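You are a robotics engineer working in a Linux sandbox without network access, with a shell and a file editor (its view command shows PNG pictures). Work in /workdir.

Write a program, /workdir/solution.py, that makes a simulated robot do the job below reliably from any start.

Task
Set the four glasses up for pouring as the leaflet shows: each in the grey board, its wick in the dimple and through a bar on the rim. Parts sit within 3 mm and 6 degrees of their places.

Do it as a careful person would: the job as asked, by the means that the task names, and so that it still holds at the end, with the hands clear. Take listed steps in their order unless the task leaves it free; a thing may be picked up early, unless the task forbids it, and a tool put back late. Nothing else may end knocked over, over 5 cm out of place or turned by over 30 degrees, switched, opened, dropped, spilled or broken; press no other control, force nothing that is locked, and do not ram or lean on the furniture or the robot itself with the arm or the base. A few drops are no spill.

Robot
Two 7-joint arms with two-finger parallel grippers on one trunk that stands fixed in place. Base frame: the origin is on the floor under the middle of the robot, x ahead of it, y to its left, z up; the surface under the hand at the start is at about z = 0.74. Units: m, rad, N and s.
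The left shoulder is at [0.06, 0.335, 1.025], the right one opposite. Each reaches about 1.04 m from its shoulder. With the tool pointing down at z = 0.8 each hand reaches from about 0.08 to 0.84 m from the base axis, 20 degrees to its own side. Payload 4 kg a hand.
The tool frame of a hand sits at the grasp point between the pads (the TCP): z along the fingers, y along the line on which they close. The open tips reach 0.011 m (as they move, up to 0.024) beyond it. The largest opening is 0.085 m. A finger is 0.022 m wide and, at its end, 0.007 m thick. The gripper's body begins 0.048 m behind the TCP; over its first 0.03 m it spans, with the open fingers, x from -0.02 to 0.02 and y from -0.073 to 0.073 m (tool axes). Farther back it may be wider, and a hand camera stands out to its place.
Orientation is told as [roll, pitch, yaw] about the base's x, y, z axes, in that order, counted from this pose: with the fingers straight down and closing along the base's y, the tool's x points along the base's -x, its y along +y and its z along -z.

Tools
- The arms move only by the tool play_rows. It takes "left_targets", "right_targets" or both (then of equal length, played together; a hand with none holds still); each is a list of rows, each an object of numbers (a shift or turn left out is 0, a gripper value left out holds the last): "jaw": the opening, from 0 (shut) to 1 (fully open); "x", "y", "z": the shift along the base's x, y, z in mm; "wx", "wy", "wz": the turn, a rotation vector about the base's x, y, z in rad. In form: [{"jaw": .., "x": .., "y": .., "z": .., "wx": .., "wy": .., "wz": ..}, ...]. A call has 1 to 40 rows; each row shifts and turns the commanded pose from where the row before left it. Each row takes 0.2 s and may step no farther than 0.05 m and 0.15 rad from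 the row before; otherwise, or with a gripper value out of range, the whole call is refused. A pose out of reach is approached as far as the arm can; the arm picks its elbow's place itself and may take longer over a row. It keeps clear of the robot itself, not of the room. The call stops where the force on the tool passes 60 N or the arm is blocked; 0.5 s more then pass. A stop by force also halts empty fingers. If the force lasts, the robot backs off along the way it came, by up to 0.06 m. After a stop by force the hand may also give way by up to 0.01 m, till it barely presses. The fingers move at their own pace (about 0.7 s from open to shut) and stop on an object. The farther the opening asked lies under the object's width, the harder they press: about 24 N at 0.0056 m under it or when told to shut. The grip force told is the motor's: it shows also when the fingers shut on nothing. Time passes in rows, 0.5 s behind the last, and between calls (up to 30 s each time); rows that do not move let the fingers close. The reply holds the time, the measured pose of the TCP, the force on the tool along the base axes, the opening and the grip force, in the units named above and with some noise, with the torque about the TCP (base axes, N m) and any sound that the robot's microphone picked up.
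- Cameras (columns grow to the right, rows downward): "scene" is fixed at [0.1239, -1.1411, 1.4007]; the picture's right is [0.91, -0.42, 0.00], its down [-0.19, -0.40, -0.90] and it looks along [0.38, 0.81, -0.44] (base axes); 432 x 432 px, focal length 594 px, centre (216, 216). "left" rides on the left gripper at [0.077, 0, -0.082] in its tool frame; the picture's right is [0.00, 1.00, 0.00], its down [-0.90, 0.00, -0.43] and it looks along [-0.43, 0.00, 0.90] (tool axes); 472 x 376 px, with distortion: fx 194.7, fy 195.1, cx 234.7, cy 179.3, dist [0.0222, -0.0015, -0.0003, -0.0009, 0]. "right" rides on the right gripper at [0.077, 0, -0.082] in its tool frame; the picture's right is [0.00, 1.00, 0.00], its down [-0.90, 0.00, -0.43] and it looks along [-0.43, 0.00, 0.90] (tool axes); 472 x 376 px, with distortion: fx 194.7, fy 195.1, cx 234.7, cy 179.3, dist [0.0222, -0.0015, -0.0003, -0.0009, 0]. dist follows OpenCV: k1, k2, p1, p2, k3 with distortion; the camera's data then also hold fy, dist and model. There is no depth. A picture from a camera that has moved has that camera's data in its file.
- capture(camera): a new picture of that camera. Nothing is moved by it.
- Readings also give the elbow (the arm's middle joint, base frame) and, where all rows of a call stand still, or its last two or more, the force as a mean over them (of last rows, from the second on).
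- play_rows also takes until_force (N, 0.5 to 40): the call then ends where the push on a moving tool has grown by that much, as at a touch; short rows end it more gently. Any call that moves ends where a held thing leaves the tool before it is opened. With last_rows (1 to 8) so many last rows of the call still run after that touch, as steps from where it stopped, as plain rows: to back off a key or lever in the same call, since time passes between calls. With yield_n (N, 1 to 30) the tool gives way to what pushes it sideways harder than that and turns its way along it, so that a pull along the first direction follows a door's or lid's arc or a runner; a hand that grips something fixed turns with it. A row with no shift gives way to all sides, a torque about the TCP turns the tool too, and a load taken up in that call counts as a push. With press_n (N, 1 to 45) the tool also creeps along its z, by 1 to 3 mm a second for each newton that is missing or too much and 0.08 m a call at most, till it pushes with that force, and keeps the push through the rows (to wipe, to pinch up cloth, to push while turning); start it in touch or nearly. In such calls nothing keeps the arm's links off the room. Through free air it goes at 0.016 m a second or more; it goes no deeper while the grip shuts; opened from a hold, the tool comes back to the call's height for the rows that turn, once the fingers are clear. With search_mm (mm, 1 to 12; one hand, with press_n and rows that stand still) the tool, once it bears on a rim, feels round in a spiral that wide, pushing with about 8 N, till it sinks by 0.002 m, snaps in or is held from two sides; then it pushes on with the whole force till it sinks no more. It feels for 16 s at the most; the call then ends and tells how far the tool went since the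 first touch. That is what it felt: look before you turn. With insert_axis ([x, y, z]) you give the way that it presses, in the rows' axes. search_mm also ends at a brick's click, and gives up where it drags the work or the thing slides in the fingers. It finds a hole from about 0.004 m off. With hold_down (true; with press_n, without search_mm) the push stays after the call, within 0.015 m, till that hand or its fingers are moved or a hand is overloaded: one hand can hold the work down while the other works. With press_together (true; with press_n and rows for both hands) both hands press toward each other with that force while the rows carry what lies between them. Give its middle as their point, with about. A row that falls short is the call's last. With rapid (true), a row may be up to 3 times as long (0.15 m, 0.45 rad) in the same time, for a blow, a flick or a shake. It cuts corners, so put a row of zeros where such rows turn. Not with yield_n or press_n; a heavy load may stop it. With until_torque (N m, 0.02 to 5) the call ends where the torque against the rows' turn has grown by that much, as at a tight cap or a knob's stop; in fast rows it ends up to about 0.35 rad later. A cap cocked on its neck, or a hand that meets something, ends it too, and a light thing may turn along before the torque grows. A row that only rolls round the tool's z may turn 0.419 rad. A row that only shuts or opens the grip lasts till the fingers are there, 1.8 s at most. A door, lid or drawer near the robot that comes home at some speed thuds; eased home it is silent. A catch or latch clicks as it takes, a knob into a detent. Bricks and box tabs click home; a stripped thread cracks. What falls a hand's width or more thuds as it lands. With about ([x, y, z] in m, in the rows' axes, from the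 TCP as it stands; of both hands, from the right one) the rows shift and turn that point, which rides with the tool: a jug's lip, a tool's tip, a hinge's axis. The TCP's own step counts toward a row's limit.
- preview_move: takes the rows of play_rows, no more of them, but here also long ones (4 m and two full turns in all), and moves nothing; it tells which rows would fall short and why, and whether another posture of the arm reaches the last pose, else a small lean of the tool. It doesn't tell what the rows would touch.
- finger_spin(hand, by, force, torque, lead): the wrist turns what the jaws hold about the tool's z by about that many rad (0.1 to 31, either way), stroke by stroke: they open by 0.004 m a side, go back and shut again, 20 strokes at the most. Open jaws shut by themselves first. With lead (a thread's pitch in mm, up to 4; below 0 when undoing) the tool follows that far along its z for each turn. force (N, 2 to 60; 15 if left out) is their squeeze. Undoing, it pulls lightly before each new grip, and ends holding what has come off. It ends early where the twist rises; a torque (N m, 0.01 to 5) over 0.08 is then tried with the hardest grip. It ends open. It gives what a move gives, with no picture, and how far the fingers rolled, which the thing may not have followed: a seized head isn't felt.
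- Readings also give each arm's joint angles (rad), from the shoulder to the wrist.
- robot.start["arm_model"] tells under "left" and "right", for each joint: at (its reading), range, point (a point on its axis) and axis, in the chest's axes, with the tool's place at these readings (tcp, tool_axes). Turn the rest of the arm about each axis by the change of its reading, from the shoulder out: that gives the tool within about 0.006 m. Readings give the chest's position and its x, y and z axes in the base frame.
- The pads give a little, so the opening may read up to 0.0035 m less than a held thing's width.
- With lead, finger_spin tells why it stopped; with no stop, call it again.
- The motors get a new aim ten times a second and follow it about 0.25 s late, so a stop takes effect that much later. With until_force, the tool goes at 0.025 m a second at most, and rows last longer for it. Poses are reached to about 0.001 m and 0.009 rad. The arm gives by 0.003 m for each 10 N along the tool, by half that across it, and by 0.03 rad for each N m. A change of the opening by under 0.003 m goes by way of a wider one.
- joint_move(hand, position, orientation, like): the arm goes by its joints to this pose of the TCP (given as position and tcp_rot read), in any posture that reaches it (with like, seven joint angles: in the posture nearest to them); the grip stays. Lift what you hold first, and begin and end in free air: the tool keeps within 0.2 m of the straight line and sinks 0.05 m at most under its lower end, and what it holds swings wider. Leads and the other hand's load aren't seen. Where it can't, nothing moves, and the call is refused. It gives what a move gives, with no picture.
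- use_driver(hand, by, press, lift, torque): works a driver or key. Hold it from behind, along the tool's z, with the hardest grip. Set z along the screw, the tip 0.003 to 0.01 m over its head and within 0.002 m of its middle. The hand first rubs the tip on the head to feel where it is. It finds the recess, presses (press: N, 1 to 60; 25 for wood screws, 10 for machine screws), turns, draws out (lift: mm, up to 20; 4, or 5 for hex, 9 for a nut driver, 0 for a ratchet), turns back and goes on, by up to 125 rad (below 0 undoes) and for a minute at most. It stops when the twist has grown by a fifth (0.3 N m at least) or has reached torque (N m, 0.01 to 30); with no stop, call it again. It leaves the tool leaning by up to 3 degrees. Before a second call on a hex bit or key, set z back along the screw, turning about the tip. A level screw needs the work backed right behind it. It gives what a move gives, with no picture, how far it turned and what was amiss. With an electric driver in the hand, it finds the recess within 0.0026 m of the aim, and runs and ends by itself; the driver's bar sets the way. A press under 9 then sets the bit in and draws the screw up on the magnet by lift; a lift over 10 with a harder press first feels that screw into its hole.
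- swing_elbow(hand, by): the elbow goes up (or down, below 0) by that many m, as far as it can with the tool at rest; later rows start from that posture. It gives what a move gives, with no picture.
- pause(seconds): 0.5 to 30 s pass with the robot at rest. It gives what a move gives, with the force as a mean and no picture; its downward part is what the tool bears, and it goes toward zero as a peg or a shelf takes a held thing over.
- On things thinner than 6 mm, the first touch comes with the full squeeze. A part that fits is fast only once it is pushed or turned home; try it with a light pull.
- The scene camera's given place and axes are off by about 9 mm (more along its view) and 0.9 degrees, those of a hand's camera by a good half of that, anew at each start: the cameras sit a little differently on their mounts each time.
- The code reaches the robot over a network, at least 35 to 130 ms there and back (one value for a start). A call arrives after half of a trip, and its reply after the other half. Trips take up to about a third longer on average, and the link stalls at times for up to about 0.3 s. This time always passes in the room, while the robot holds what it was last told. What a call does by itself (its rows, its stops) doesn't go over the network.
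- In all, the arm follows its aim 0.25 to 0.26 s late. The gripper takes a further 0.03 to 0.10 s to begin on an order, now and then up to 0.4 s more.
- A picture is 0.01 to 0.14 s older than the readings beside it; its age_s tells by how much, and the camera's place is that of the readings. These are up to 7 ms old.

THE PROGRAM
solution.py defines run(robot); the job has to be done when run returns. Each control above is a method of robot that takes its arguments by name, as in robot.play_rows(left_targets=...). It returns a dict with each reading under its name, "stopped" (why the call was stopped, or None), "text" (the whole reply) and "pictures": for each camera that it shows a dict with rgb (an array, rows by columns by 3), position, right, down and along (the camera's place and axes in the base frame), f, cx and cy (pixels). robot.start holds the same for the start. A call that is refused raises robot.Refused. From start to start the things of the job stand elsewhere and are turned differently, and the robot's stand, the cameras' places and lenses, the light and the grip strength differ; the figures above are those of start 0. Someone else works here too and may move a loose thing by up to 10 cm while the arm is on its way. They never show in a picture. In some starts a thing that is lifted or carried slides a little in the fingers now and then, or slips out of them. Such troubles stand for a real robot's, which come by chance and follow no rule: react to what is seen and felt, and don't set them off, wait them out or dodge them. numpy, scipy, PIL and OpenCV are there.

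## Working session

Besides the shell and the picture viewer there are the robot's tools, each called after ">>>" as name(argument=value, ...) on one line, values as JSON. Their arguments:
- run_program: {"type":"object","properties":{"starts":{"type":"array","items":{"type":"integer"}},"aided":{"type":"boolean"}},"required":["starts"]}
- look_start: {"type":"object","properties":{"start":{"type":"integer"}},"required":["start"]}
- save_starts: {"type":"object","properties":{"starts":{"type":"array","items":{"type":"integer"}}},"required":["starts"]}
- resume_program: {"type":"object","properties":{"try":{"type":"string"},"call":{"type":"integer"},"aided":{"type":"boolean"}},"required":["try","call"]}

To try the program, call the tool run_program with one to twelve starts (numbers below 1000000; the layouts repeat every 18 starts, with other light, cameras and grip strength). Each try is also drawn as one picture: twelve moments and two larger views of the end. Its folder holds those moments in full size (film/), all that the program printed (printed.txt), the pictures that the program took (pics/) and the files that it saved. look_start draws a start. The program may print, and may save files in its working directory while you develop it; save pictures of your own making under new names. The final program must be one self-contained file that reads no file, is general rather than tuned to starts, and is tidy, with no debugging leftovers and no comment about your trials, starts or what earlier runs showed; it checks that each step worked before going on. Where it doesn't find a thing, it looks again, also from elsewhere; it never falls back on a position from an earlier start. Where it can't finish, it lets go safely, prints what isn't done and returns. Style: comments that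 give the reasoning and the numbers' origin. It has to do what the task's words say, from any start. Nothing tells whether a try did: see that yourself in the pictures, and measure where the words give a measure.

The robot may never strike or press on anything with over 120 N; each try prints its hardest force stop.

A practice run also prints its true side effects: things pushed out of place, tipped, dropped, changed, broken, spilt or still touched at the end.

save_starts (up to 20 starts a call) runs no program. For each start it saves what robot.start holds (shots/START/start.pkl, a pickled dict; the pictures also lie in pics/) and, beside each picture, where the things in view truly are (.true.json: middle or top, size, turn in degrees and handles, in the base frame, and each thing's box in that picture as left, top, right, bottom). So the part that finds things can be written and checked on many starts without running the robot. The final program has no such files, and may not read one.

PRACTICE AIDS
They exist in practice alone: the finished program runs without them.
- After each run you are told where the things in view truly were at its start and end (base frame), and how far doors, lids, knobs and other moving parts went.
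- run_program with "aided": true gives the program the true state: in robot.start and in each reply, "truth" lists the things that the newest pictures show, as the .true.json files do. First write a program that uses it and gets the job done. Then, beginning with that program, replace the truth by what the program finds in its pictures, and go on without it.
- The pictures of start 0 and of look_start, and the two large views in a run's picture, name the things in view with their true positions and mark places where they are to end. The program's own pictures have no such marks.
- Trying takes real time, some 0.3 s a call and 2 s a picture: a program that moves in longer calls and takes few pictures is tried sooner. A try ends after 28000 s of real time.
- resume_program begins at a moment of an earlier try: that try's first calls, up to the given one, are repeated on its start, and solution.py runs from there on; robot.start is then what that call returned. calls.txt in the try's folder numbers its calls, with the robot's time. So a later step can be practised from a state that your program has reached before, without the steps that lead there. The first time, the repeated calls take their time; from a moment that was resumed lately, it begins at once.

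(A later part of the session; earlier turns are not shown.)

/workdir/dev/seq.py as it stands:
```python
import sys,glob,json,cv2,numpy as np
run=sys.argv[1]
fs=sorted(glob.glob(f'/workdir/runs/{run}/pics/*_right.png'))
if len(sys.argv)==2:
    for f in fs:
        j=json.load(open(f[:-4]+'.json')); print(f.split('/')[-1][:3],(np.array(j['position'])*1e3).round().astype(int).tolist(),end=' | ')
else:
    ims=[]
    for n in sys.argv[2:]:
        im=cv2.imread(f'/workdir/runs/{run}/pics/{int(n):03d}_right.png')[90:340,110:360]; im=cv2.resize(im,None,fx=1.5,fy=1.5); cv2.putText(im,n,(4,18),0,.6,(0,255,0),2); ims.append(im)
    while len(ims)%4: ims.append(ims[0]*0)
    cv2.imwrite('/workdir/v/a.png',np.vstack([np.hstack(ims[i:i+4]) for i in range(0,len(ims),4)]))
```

```bash
cd /workdir && cmp solution.py old/final_036.py && echo same && ls runs | tail -20 && python3 dev/seq.py 036_start311 | tail -30
```

```text
same
033_start211
033_start212
033_start214
034_start216
034_start217
034_start220
035_start204
035_start220
036_start302
036_start303
036_start305
036_start306
036_start308
036_start309
036_start310
036_start311
036_start312
036_start313
036_start314
036_start317
000 [370, -106, 1138] | 006 [495, -450, 1136] | 010 [496, -191, 1136] | 015 [495, 70, 1136] | 018 [715, 62, 1136] | 022 [715, -189, 1135] | 025 [716, -449, 1137] | 029 [627, -116, 981] | 033 [630, -173, 1009] | 036 [631, -74, 990] | 040 [630, -113, 999] | 044 [630, -154, 1010] | 048 [630, -64, 989] | 052 [530, -5, 945] | 057 [530, -5, 888] | 063 [530, -6, 909] | 066 [683, 1, 943] | 081 [581, -120, 992] | 085 [579, 122, 991] | 088 [655, 119, 947] | 093 [658, 121, 887] | 107 [656, 120, 910] | 110 [668, -44, 943] | 121 [580, -200, 992] | 124 [581, 41, 992] | 128 [532, 198, 945] | 132 [534, 198, 887] | 139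 [534, 197, 909] | 143 [668, -123, 943] | 154 [582, -279, 990] | 157 [581, -41, 991] | 161 [734, 170, 946] | 165 [735, 173, 887] | 173 [734, 173, 910] | 176 [668, -203, 957] | 186 [579, -361, 991] | 190 [580, -119, 991] | 193 [500, -136, 998] | 197 [501, -137, 940] | 207 [662, -40, 1036] | 223 [582, 119, 992] | 226 [581, -121, 991] | 229 [511, -177, 999] | 233 [512, -177, 941] | 243 [664, -120, 1037] | 258 [581, -199, 991] | 262 [581, 39, 991] | 265 [525, -218, 998] | 269 [523, -217, 939] | 276 [663, -119, 1038] | 289 [582, -281, 992] | 292 [580, -40, 991] | 295 [541, -235, 998] | 299 [542, -234, 940] | 306 [663, -200, 1037] | 325 [580, -359, 991] | 328 [580, -119, 991] | 331 [540, -367, 932] | 336 [541, -367, 874] | 348 [666, -40, 1004] | 361 [581, -119, 992] | 364 [582, 120, 992] | 369 [735, -395, 932] | 373 [737, -394, 874] | 380 [664, -119, 1009] | 401 [582, 40, 993] | 404 [580, -201, 991] | 408 [627, -302, 932] | 412 [628, -300, 875] | 418 [666, -121, 1008] | 433 [580, -280, 991] | 436 [582, -40, 991] | 439 [564, -513, 932] | 443 [562, -515, 874] | 450 [666, -200, 1002] | 463 [580, -361, 991] | 466 [580, -120, 992] | 469 [581, -120, 991] | 473 [580, -360, 992] | 476 [580, -280, 991] | 479 [580, -41, 990] | 483 [581, 40, 992] | 486 [581, -200, 992] | 489 [581, -120, 991] | 492 [582, 120, 992] | 
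```

View /workdir/runs/036_start311/film.png

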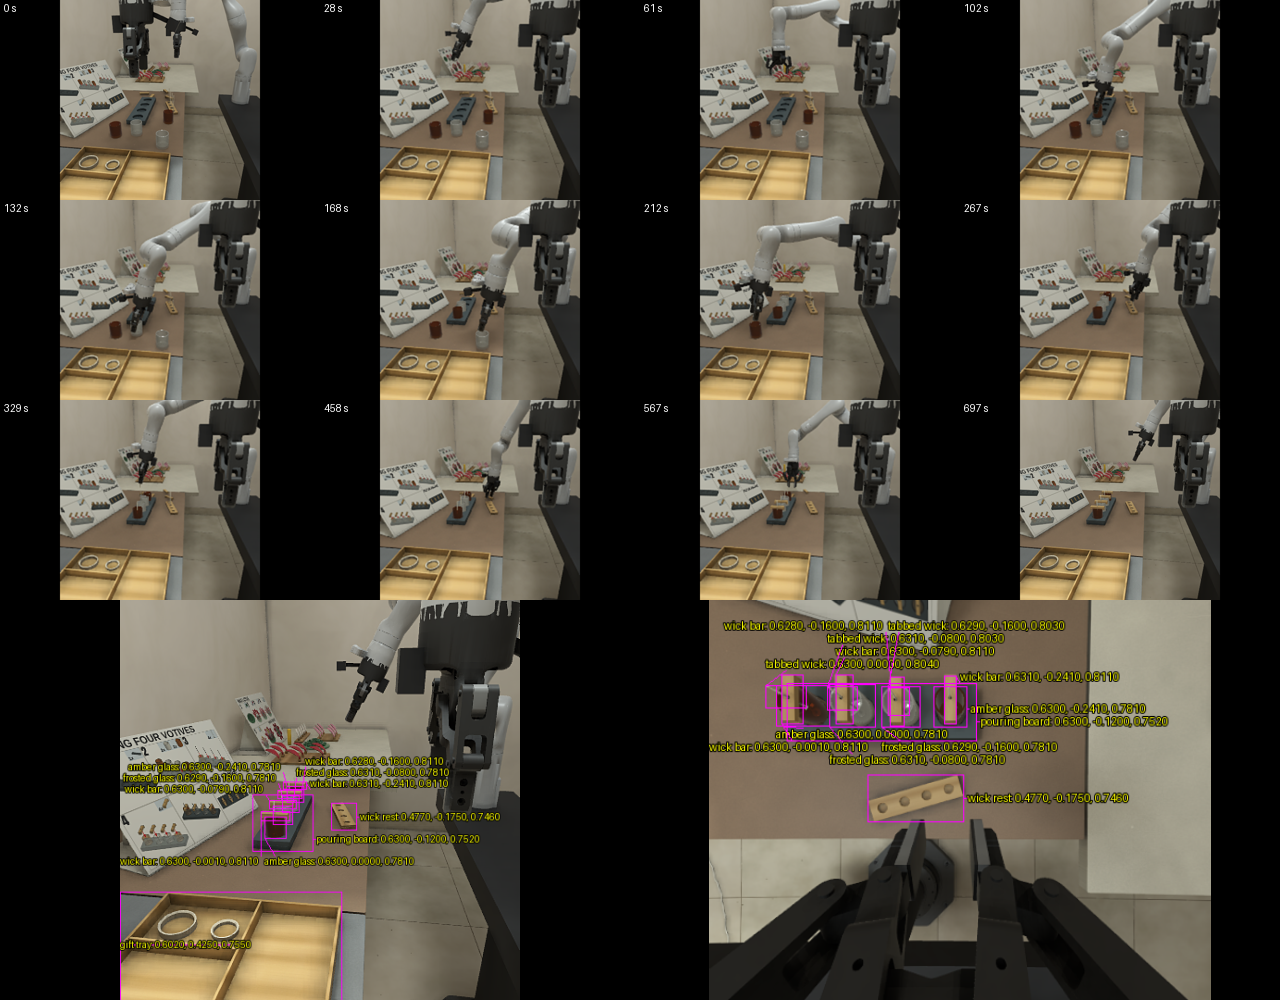

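```bash
cd /workdir && python3 dev/seq.py 036_start311 469 473 476 486 && cat runs/036_start311/printed.txt | tail -20 && ls runs/036_start311 runs/036_start311/film
```

```text
All four glasses are set up.
runs/036_start311:
calls.txt
film
film.png
pics
printed.txt
solution.py

runs/036_start311/film:
00_0s.png
01_28s.png
02_61s.png
03_102s.png
04_132s.png
05_168s.png
06_212s.png
07_267s.png
08_329s.png
09_458s.png
10_567s.png
11_697s.png
```

View /workdir/v/a.png

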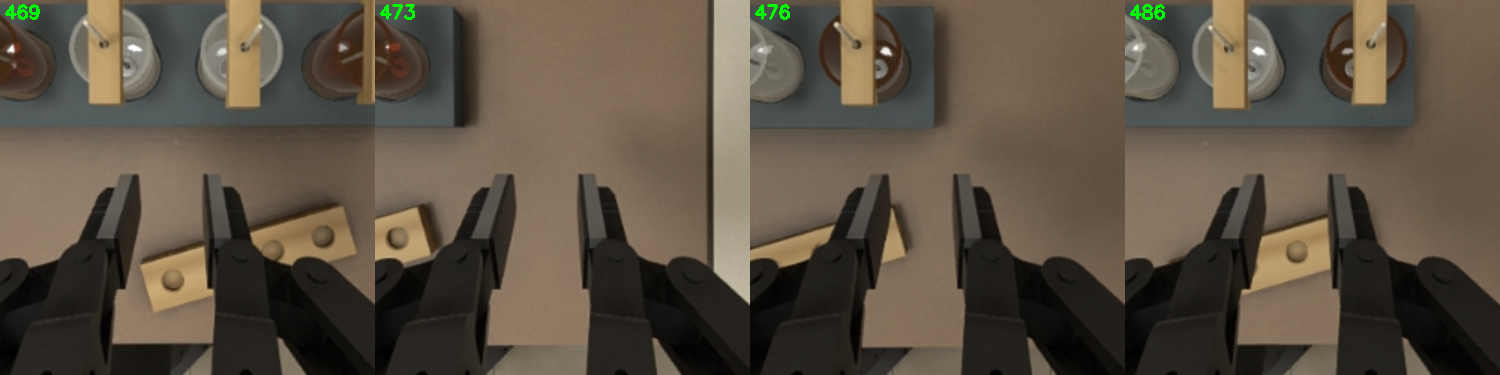

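```bash
cd /workdir && wc -l src/*.py && cat build.sh && ls dev && sed -n 1,140p solution.py
```

```text
  175 src/a_base.py
  104 src/b_view.py
  223 src/c_fit.py
  100 src/d_map.py
   80 src/d_stray.py
  149 src/e_arm.py
  153 src/f_bench.py
  154 src/g_plan.py
  209 src/h_hand.py
  246 src/i_job.py
 1593 total
#!/bin/bash
# build.sh [dev [python line]]
cd /workdir; cat src/*.py > solution.py
[ "$1" = dev ] && cat dev/hooks.py >> solution.py && echo "$2" >> solution.py
python3 -m py_compile solution.py && wc -l solution.py
aid1.py
aid2.py
cam0.py
core1.py
data.py
ed.py
held.py
hooks.py
lg.sh
lib0.py
lib1.py
plain.py
play.py
seq.py
sheet.py
st.sh
stat1.py
t1.py
t2.py
t209.py
t211.py
t220.py
t3.py
tb2.py
tbar.py
tboard.py
tcal.py
tcal2.py
tcmd.py
tcol.py
tequal.py
tfit.py
tg.py
thang.py
theld.py
tinv.py
tleaf.py
tmargin.py
tq.py
treach.py
tright.py
tslot.py
tstem.py
tstray.py
tsurv.py
tw.py
vis1.py
vw.py
"""Sets four candle glasses up for pouring as the leaflet shows: glasses into the board, wicks in, bars on.

All places come from the right hand's camera, which is first calibrated on the board's outline. The parts are found
in top views that are pieced together from a survey, and measured by fitting their known shapes to the pictures.
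A part is measured again from above, between the open fingers and in the grip; it is put down by touch, and looked
at once more when the hand has left it. A failed check raises Trouble: the hand puts its load down, the table is
surveyed anew, fallen parts are stood up, and the job goes on from what is then seen to be done.

Units are m, rad, N and s; places are in the base frame unless said otherwise.
"""
import functools
import itertools

import cv2
import numpy as np
from scipy import ndimage, optimize
from scipy.spatial.transform import Rotation

DEG = np.pi / 180
X, Y, UP = np.eye(3)
TABLE = 0.74                                    # height of the table top, as given

# The kit's measures. A size is length, width and height.
BOARD = (0.330, 0.092, 0.025)
SOCKETS = (-0.12, -0.04, 0.04, 0.12)            # from the board's middle, left to right as the robot sees them
SOCKET_FLOOR = 0.012                            # over the table
GLASS = (0.050, 0.050, 0.058)
RIM_RADIUS = 0.0232                             # to the middle of the wall
DIMPLE_FLOOR, DIMPLE_DEPTH = 0.004, 0.002       # over the glass's foot; under its inner bottom
WICK = (0.003, 0.003, 0.095)                    # the stem, from the tab's underside
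TAB, TAB_RADIUS = 0.001, 0.0075                 # the metal disc on which a wick stands
REST = (0.170, 0.040, 0.013)                    # the wooden strip in which the wicks wait
POCKETS = (-0.063, -0.021, 0.021, 0.063)        # from the rest's middle
POCKET_FLOOR = 0.008                            # over the table
BAR = (0.068, 0.018, 0.015)
BAR_FEET, BAR_SPAN = 0.006, 0.054               # the feet's height, and the room for the rim between them
LEAFLET = (0.42, 0.20, 0.265)
SIZES = dict(board=BOARD, amber=GLASS, frosted=GLASS, wick=WICK, rest=REST, bar=BAR, leaflet=LEAFLET)
ORDER = ("amber", "frosted", "frosted", "amber")        # the glasses in the leaflet's second step
COUNTS = dict(amber=2, frosted=2, wick=4, bar=4)
NAMES = dict(amber="amber glass", frosted="frosted glass", wick="wick", bar="bar")


# ----------------------------------------------------------------------------------------------------- geometry

def turn(vector):
    return Rotation.from_rotvec(vector).as_matrix()


def wrap(angle):
    return (angle + np.pi) % (2 * np.pi) - np.pi


def ramp(value, low, high):
    """A soft threshold: 0 at low and beyond, 1 at high and beyond."""
    return np.clip((value - low) / (high - low), 0, 1)


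def norm(vector):
    return np.linalg.norm(vector, axis=-1)


def unit(vector):
    return vector / norm(vector)[..., None]


def grid(*axes):
    return np.stack(np.meshgrid(*axes, indexing="ij"), -1)


def circle(count):
    phases = np.arange(count) * 2 * np.pi / count
    return np.c_[np.cos(phases), np.sin(phases), np.zeros(count)]


class Pose:
    """Where a frame lies: its origin p and its axes, the columns of R. Calling it maps points out of that frame."""

    def __init__(self, p=(0, 0, 0), R=np.eye(3)):
        self.p, self.R = np.array(p, float), R

    def __matmul__(self, other):
        return Pose(self.p + self.R @ other.p, self.R @ other.R)

    def __call__(self, points):
        return np.asarray(points) @ self.R.T + self.p

    def inverse(self):
        return Pose(-self.R.T @ self.p, self.R.T)

    def shifted(self, by):
        return Pose(self.p + by, self.R)

    @property
    def yaw(self):
        return np.arctan2(self.R[1, 0], self.R[0, 0])

    @property
    def tilt(self):
        return np.arccos(np.clip(self.R[2, 2], -1, 1))


def fingertip(gap):
    """How far the tips reach beyond the TCP: they swing on an arc from the given 24 mm (shut) to 11 mm (open)."""
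    return np.interp(gap, [0, 0.02, 0.04, 0.06, 0.07, 0.085], [0.024, 0.0236, 0.0218, 0.0183, 0.0158, 0.011])


def hand_boxes(gap):
    """The hand as boxes ((x0, x1), (y0, y1), (z0, z1)) in the tool frame; the first ten show in its own pictures.

    The fingers' ends, the body's front and the camera's place are given; the rest is measured on pictures of the hand.
    """
    tip, half = fingertip(gap), gap / 2
    finger = [((-0.011, 0.011), (half, half + 0.007), (tip - 0.008, tip)),
              ((-0.011, 0.011), (half, half + 0.014), (tip - 0.034, tip - 0.008)),
              ((-0.016, 0.016), (half, half + 0.033), (tip - 0.056, tip - 0.036)),
              ((-0.020, 0.020), (half, half / 2 + 0.052), (-0.095, tip - 0.058)),
              ((-0.020, 0.020), (0, 0.045), (-0.095, -0.048))]
    mirrored = [(x, (-y[1], -y[0]), z) for x, y, z in finger]
    camera = ((0.064, 0.097), (-0.014, 0.014), (-0.115, -0.084))
    body = [((-0.057, 0.038), (-0.03, 0.03), (-0.16, -0.083)),
            ((-0.040, 0.077), (-0.047, 0.047), (-0.17, -0.143)),
            ((-0.050, 0.050), (-0.05, 0.05), (-0.30, -0.22))]
    return finger + mirrored + [camera] + body


def box_points(box, spacing=0.008):
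    """Points along a box's edges."""
    axes = [np.linspace(low, high, int(np.ceil((high - low) / spacing)) + 1) for low, high in box]
    points = grid(*axes).reshape(-1, 3)
    return points[np.isclose(points[:, :, None], box).any(2).sum(1) >= 2]


@functools.lru_cache(None)
def hand_points(gap):
    """The hand as a cloud of points, denser on the fingers, which come closest to things."""
    return np.vstack([box_points(box, 0.007 if box[2][1] > -0.03 else 0.012) for box in hand_boxes(gap)])


@functools.lru_cache(None)
```

```bash
cd /workdir && grep -n "^def \|^class \|^    def " solution.py
```

```text
46:def turn(vector):
50:def wrap(angle):
54:def ramp(value, low, high):
59:def norm(vector):
63:def unit(vector):
67:def grid(*axes):
71:def circle(count):
76:class Pose:
79:    def __init__(self, p=(0, 0, 0), R=np.eye(3)):
82:    def __matmul__(self, other):
85:    def __call__(self, points):
88:    def inverse(self):
91:    def shifted(self, by):
95:    def yaw(self):
99:    def tilt(self):
103:def fingertip(gap):
108:def hand_boxes(gap):
127:def box_points(box, spacing=0.008):
135:def hand_points(gap):
141:def pieces(kind):
160:class Trouble(Exception):
164:class Thing:
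170:    def __init__(self, kind, pose, astray=False):
174:    def middle(self):
180:def disc(radius):
184:def thin_lines(image):
189:class View:
192:    def __init__(self, picture, tool, gap, mount):
203:    def remount(self, mount):
208:    def pixels(self, points):
219:    def covered(self, clouds, margin):
226:    def sample(self, image, points):
231:    def read(self, layer, points, held=False):
236:    def classify(self, table):
267:def table_colour(views):
277:def nearest(views, point):
296:def step_probes(layer, points, normals, reach, contrast):
301:def ridge_probes(layer, points, normals, reach, contrast):
307:def rectangle(size):
318:def outline(kind, eye, count):
340:def outline_probes(kind, view, pose):
348:def upright_probes(kind, view, pose):
368:def stem_probes(view, pose, heights):
375:def stub_probes(kind, view, pose):
380:def tab_probes(view, pose):
387:def end_probes(kind, view, pose):
394:def stray_probes(kind, view, pose):
406:def agreement(view, probes, turns, shifts, held):
414:def fit(views, kind, guess, spans, held=False, model=upright_probes):
442:def flat(shift, yaw=0):
447:def shows_top(views, pose):
454:def calibrate(views, board):
462:    def poses(state):
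465:    def edges(view, pose, reach):
480:    def misses(state, sightings):
512:def cell_of(points):
517:def mosaic(views, layer, height):
529:def bare_table(views, combine=np.fmax):
535:def outside(u, v, kind):
541:def table_top(views):
555:def matches(image, allowed, kind, yaws, least):
578:class Relief:
581:    def __init__(self, things):
589:    def within(self, margin):
595:    def clear(self, margin):
599:    def lift(self, points, margin):
615:def hunches(views, kind, known, allowed, low, high, pitch):
645:def grounded(kind, middle, R):
651:def settle(kind, pose):
667:def ways_up(kind, pose):
675:def fit_stray(views, kind, guesses):
703:def attitude(azimuth, lean, roll=0):
708:def angles(R):
714:def between(start, end, share):
720:def course(start, end, step):
727:def rows_along(path):
734:class Arm:
737:    def __init__(self, robot, side):
745:    def read(self, reply):
752:    def play(self, rows, **options):
755:    def stretch(self, tool):
759:    def move(self, *poses, step=0.035, gap=None, touch=None):
776:    def shift(self, by, **options):
779:    def steer(self, point, target):
791:    def rub(self, radius, force):
797:    def feel_for_hole(self, width, force):
801:    def grip(self, gap):
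804:    def rest(self):
807:    def look(self):
819:    def go_home(self):
828:    def park(self):
836:class Slot:
839:    def __init__(self, along, kind):
844:    def lacks(self):
848:class Bench:
851:    def __init__(self):
857:    def things(self, *but):
862:    def missing(self, kind):
865:    def socket(self, slot):
869:    def dimple(self, slot):
873:    def bar_seat(self, slot):
877:    def find_fixtures(self, views):
895:    def measure_board(self, views, spans):
901:    def measure_glass(self, slot, view):
908:    def read_slot(self, slot, views):
929:    def find_upright(self, views):
954:    def hunches(self, views, kind, dismissed, near=None):
967:    def add_stray(self, kind, pose, views):
979:    def free_spots(self, thing, near):
992:class Grasp:
995:    def __init__(self, point, pad, azimuth, lean, width, opening, roll=0):
1001:def grasps(kind):
1019:def stray_grasps(kind):
1048:class Planner:
1051:    def __init__(self, arm, things):
1054:    def strain(self, pose, grasp):
1069:    def easiest_goal(self, grasp, goals, origin):
1074:    def plan(self, thing, choices, goals, at_goal):
1085:    def righting_goals(self, thing, choices, spots):
1109:    def righting_move(self, thing, spots):
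1120:def cost_of(option):
1125:def all_round(pose):
1130:def arch(way, points, relief, clearance):
1147:class Hand:
1150:    def __init__(self, arm, bench):
1155:    def foot(self):
1159:    def planner(self, *but):
1162:    def righting_move(self, thing):
1170:    def way_to(self, goal, gap):
1198:    def travel(self, goal, gap=None):
1212:    def look_from(self, eye, azimuth=0, lean=LOOKING_DOWN):
1222:    def refind(self, thing, span):
1234:    def pick(self, thing, grasp):
1263:    def holding(self):
1267:    def check_hold(self):
1272:    def look_at_load(self, limit):
1293:    def carry(self, pose):
1297:    def descend(self, foot, force):
1304:    def touch_down(self, height, force, step):
1314:    def release(self):
1321:    def put_on_table(self, goal):
1329:    def let_go(self):
1363:class Job:
1366:    def __init__(self, robot):
1372:    def change_to(self, hand):
1380:    def survey(self, count):
1401:    def find_strays(self, kind, views):
1416:    def set_upright(self, thing):
1433:    def calibrate_camera(self, views):
1447:    def inspect(self, *slots):
1454:    def fetch(self, kind, goals, *beside):
1471:    def seat_glass(self, slot):
1493:    def hover(self, slot, goal, height, limit):
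1505:    def stand_wick(self, slot):
1523:    def lay_bar(self, slot):
1541:    def leave(self, slot, part):
1550:    def fill_slots(self):
1565:    def work(self):
1587:def run(robot):
```

```bash
cd /workdir && sed -n 730,990p solution.py
```

```text
             for start, end in zip(path, path[1:])]
    return [dict(zip(("x", "y", "z", "wx", "wy", "wz"), step.tolist())) for step in steps]


class Arm:
    """One arm, with its gripper and its camera."""

    def __init__(self, robot, side):
        self.robot, self.side, self.mount, self.table_colour = robot, side, Pose(), None
        sign = 1 if side == "right" else -1
        self.shoulder, self.parking, home = np.array([SHOULDER, PARK, HOME]) * [1, sign, 1]
        self.home = Pose(home, attitude(0, LOOKING_DOWN))
        self.home_joints = np.array(HOME_JOINTS) * [sign, 1, sign, 1, sign, 1, sign]
        self.read(robot.start)

    def read(self, reply):
        """Takes in the readings, and returns why the call was stopped, if it was."""
        turned = Rotation.from_euler("xyz", reply[self.side + "_tcp_rot"]).as_matrix()
        self.tool = Pose(reply[self.side + "_position"], turned @ READING_ZERO)
        self.gap, self.joints = reply[self.side + "_finger_gap"], reply[self.side + "_joint angles"]
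        return reply.get("stopped")

    def play(self, rows, **options):
        return self.read(self.robot.play_rows(**{self.side + "_targets": rows}, **options))

    def stretch(self, tool):
        """How far the wrist is from the shoulder."""
        return norm(tool(-UP * WRIST) - self.shoulder)

    def move(self, *poses, step=0.035, gap=None, touch=None):
        """Goes through the poses. With touch (N) it ends at a contact, and tells whether there was one."""
        path = [self.tool]
        for pose in poses:
            path += course(path[-1], pose, step)
        rows = rows_along(path)
        if gap is not None:
            rows[0]["jaw"] = gap / FULL_GAP
        options = dict(until_force=touch) if touch else {}
        for first in range(0, len(rows), 40):       # a call takes 40 rows
            stopped = self.play(rows[first:first + 40], **options)
            if stopped and not touch:
                raise Trouble(stopped)
            if stopped:
                return True
        return False

    def shift(self, by, **options):
        return self.move(self.tool.shifted(by), **options)

    def steer(self, point, target):
        """Brings a point of the tool frame to within 0.6 mm of target, which is what the joints' play allows."""
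        for _ in range(8):
            miss = target - self.tool(point)
            if norm(miss * [1, 1, 0.5]) < 0.0006:
                return
            # A small miss is half play, and to correct all of it would swing the arm to and fro.
            miss *= 1 if norm(miss) > 0.002 else 0.5
            self.shift(miss, step=norm(miss) / 2.9)     # three rows: a single one overshoots
        if norm(target - self.tool(point)) > 0.003:
            raise Trouble("the arm does not reach its place")

    def rub(self, radius, force):
        """Presses down lightly, goes once round a circle and returns to its middle."""
        ring = circle(16) * radius
        path = [self.tool.shifted(by) for by in (0, *ring, ring[0], 0, 0)]
        self.play(rows_along(path), press_n=force, insert_axis=[0, 0, -1])

    def feel_for_hole(self, width, force):
        """Presses down and feels round in a spiral till the load sinks in."""
        self.play([dict(z=0)] * 3, press_n=force, search_mm=width * 1000, insert_axis=[0, 0, -1])

    def grip(self, gap):
        self.play([dict(jaw=gap / FULL_GAP)])

    def rest(self):
        self.read(self.robot.pause(seconds=0.5))

    def look(self):
        """A picture with the arm at rest, since a picture is older than the pose that comes with it."""
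        for _ in range(4):      # the arm follows 0.25 s late, so one rest is mostly enough
            before = self.tool
            self.rest()
            if norm(self.tool.p - before.p) < 0.001:
                break
        view = View(self.robot.capture(camera=self.side)["pictures"][self.side], self.tool, self.gap, self.mount)
        if self.table_colour is not None:
            view.classify(self.table_colour)
        return view

    def go_home(self):
        """Straight up out of whatever is round the fingers, then home, in the usual posture."""
        self.move(self.tool.shifted(UP * np.clip(1.0 - self.tool.p[2], 0, 0.15)), self.home)
        # Rows let the posture drift toward the joints' stops. Once it is 2 rad off in all, a joint move restores it.
        if norm(self.joints - self.home_joints) > 2 or norm(self.tool.p - self.home.p) > 0.01:
            reading = Rotation.from_matrix(self.home.R @ READING_ZERO).as_euler("xyz")
            self.read(self.robot.joint_move(hand=self.side, position=self.home.p.tolist(),
                                            orientation=reading.tolist(), like=self.home_joints.tolist()))

    def park(self):
        """Leaves the table to the other arm."""
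        if norm(self.parking - self.tool.p) > 0.01:
            self.shift(self.parking - self.tool.p)


# ----------------------------------------------------------------------------------------- what is on the table

class Slot:
    """A socket of the board, and those of its parts that have been seen to sit right."""

    def __init__(self, along, kind):
        self.along, self.kind = along, kind
        self.glass = self.wick = self.bar = None
        self.failures = 0

    def lacks(self):
        return [part for part in ("glass", "wick", "bar") if getattr(self, part) is None]


class Bench:
    """The fixtures, the loose parts and the slots, as the newest pictures show them."""

    def __init__(self):
        self.board = None
        self.inland = self.room = None      # maps: how far it is to the table's edge; to that or anything unknown
        self.fixtures, self.loose = [], []
        self.slots = [Slot(along, kind) for along, kind in zip(SOCKETS, ORDER)]

    def things(self, *but):
        """All that is known to be on the table, but those."""
        placed = [thing for slot in self.slots for thing in (slot.glass, slot.wick, slot.bar) if thing]
        return [thing for thing in self.fixtures + self.loose + placed if thing not in but]

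    def missing(self, kind):
        return COUNTS[kind] - sum(thing.kind == kind for thing in self.things())

    def socket(self, slot):
        """Where the slot's glass is to stand."""
        return self.board.pose @ Pose([slot.along, 0, SOCKET_FLOOR])

    def dimple(self, slot):
        """Where its wick is to stand."""
        return Pose(slot.glass.pose(UP * DIMPLE_FLOOR))

    def bar_seat(self, slot):
        """Where its bar is to lie: on the rim and, as the leaflet shows it, across the board."""
        return Pose(slot.glass.pose(UP * (GLASS[2] - BAR_FEET)), self.board.pose.R @ turn(UP * np.pi / 2))

    def find_fixtures(self, views):
        """Finds the table's edge, the board, the leaflet and the wicks' rest. Their x axes point to the right."""
        bare, grey = bare_table(views), mosaic(views, "board", TABLE + BOARD[2])
        self.inland = self.room = table_top(views)
        # Four glasses hide half of the board's grey, so little is asked of this match.
        boards = matches(grey, self.inland > 0, "board", range(-180, 0, 3), 0.25)
        if not boards:
            raise Trouble("the board does not show")
        # The leaflet stands at the back of the table and faces the robot.
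        leaflets = matches((1 - bare) * (1 - grey), CELLS[..., 0] > 0.6, "leaflet", range(-136, -44, 2), 0.6)
        # Pockets and wicks take a quarter from the rest's score; two bars in a row would score 0.36.
        rests = matches(mosaic(views, "wood", TABLE + REST[2]), self.inland > 0, "rest", range(-180, 0, 4), 0.45)
        self.board = Thing("board", boards[0])
        found = [self.board] + [Thing("leaflet", pose) for pose in leaflets[:1]]
        found += [Thing("rest", fit(views, "rest", pose, flat(0.004, 0.05))[0]) for pose in rests[:1]]
        # An obstacle that does not show this time is still kept clear of.
        self.fixtures = list({thing.kind: thing for thing in self.fixtures + found}.values())

    def measure_board(self, views, spans):
        pose, quality = fit(views, "board", self.board.pose, spans)
        if quality < SURE["board"]:
            raise Trouble("the board is not where it was")
        self.board.pose = pose

    def measure_glass(self, slot, view):
        """A glass has about 1 mm of play in its socket, which is more than the tab has in the dimple."""
        pose, quality = fit([view], slot.kind, slot.glass.pose, flat(0.005))
        if quality < SURE[slot.kind]:
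            raise Trouble("a glass in the board is not where it was")
        slot.glass.pose = pose

    def read_slot(self, slot, views):
        """Finds out what sits right in a slot. Seen from two sides, a part at a wrong height does not fit."""
        pose, quality = fit(views, slot.kind, self.socket(slot), flat(0.002))
        # When its wick went in, the glass was measured from close above, which is better than this.
        if slot.wick and norm(pose.p - slot.glass.pose.p) < 0.004:
            pose = slot.glass.pose
        slot.glass = slot.wick = slot.bar = None
        if quality < SURE["seated"]:
            return
        slot.glass = Thing(slot.kind, pose)
        # The stem is on the glass's axis above a bar's height only if the tab lies flat in the dimple.
        pose, quality = fit(views, "wick", self.dimple(slot), [0, 0, 0, 0.04, 0.04, 0], model=stub_probes)
        if quality < SURE["stub"]:
            return
        slot.wick = Thing("wick", pose)
        seat = self.bar_seat(slot)
        pose, quality = fit(views, "bar", seat, flat(0.004, 0.15))
        # The task allows 3 mm and 6 degrees; the rest is left for the error of measuring.
        if quality > SURE["bar"] and norm(pose.p - seat.p) < 0.0025 and abs(wrap(pose.yaw - seat.yaw)) < 5 * DEG:
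            slot.bar = Thing("bar", pose)

    def find_upright(self, views):
        """Finds the parts that stand as they should, on the table or in the wicks' rest."""
        # Wicks are too thin for the map, so they are sought in the pockets and where they were stood up.
        wicks = [thing.pose.p for thing in self.loose if thing.kind == "wick" and not thing.astray]
        wicks += [thing.pose([along, 0, POCKET_FLOOR]) for thing in self.fixtures if thing.kind == "rest"
                  for along in POCKETS]
        seeds = [("wick", Pose(foot), flat(0.004)) for foot in wicks]
        free = (self.inland > -0.004) & Relief(self.fixtures).clear(0.006)
        for kind in ("amber", "frosted"):
            # A glass shows its colour at all heights, so the map tells its place only roughly.
            glass = mosaic(views, kind, TABLE + 0.6 * GLASS[2])
            seeds += [(kind, pose, flat(0.015)) for pose in matches(glass, free, kind, [0], 0.35)]
        wood = mosaic(views, "wood", TABLE + BAR[2])
        seeds += [("bar", pose, flat(0.004, 0.1)) for pose in matches(wood, free, "bar", np.arange(0, 180, 7.5), 0.5)]
        fits = [(kind, *fit(nearest(views, guess.p), kind, guess, spans)) for kind, guess, spans in seeds]
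        self.loose = []
        for kind, pose, quality in sorted(fits, key=lambda entry: -entry[2]):
            apart = all(norm((thing.pose.p - pose.p)[:2]) > 2 * TAB_RADIUS for thing in self.loose)
            upright = kind != "bar" or shows_top(views, pose)
            if quality > SURE[kind] and apart and upright and self.missing(kind):
                self.loose.append(Thing(kind, pose))
        # Whatever is neither table nor a known thing with its shadow is kept away from.
        explained = (bare_table(views) > 0.3) | ~Relief(self.things()).clear(0.012)
        self.room = ndimage.distance_transform_edt(explained & (self.inland > 0)) * CELL

    def hunches(self, views, kind, dismissed, near=None):
        """Where a part that is not accounted for may be: anywhere over the table, or near that point."""
        # The leaflet has pictures of all the parts on it.
        allowed = (self.inland > 0) & Relief([thing for thing in self.fixtures if thing.kind == "leaflet"]).clear(0.02)
        corners = CELLS[allowed].min(0), CELLS[allowed].max(0)
        low, high, pitch = (*corners, 2 * CELL) if near is None else (near - 0.08, near + 0.08, CELL)
        # A wick that stands on the board is the highest that a part can reach.
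        low[2], high[2] = TABLE, TABLE + BOARD[2] + WICK[2]
        # Any part may lie on the board, and a wick in a glass.
        see_through = ("board", *ORDER) if kind == "wick" else ("board",)
        known = [thing for thing in self.things() if thing.kind not in see_through]
        return hunches(views, kind, known + dismissed, allowed, low, high, pitch)

    def add_stray(self, kind, pose, views):
        """A part that has landed upright on the table and away from the board can be used as it is."""
        thing = Thing(kind, settle(kind, pose))
        standing = thing.pose.tilt < DEG and thing.pose.p[2] < TABLE + 0.001
        # Glass and bar have much the same outline when upside down, but then no rim or smooth top shows.
        if standing and kind != "wick" and not (shows_top(views, thing.pose) if kind == "bar" else
                                                fit(views, kind, thing.pose, flat(0.002))[1] > SURE[kind]):
            thing.pose, standing = grounded(kind, thing.middle, thing.pose.R @ LIES[kind][2]), False
        x, y, _ = self.board.pose.inverse()(thing.middle)
        thing.astray = not standing or outside(x, y, "board") < 0.02       # room for a finger
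        self.loose.append(thing)

    def free_spots(self, thing, near):
        """Places on the bare table, nearest first and 24 mm apart, with room for the part and the open fingers."""
        radius = thing.size.max() / 2 + 0.024
        free = (self.room > radius) & Relief(self.things(thing)).clear(radius)
        spots = CELLS[::12, ::12][free[::12, ::12]] + UP * TABLE
        return spots[np.argsort(norm(spots - near))]


# ---------------------------------------------------------------------------------------------- grasps and ways

APPROACH = 0.06     # a grasp is come at from this far above, with the tips over any glass
```

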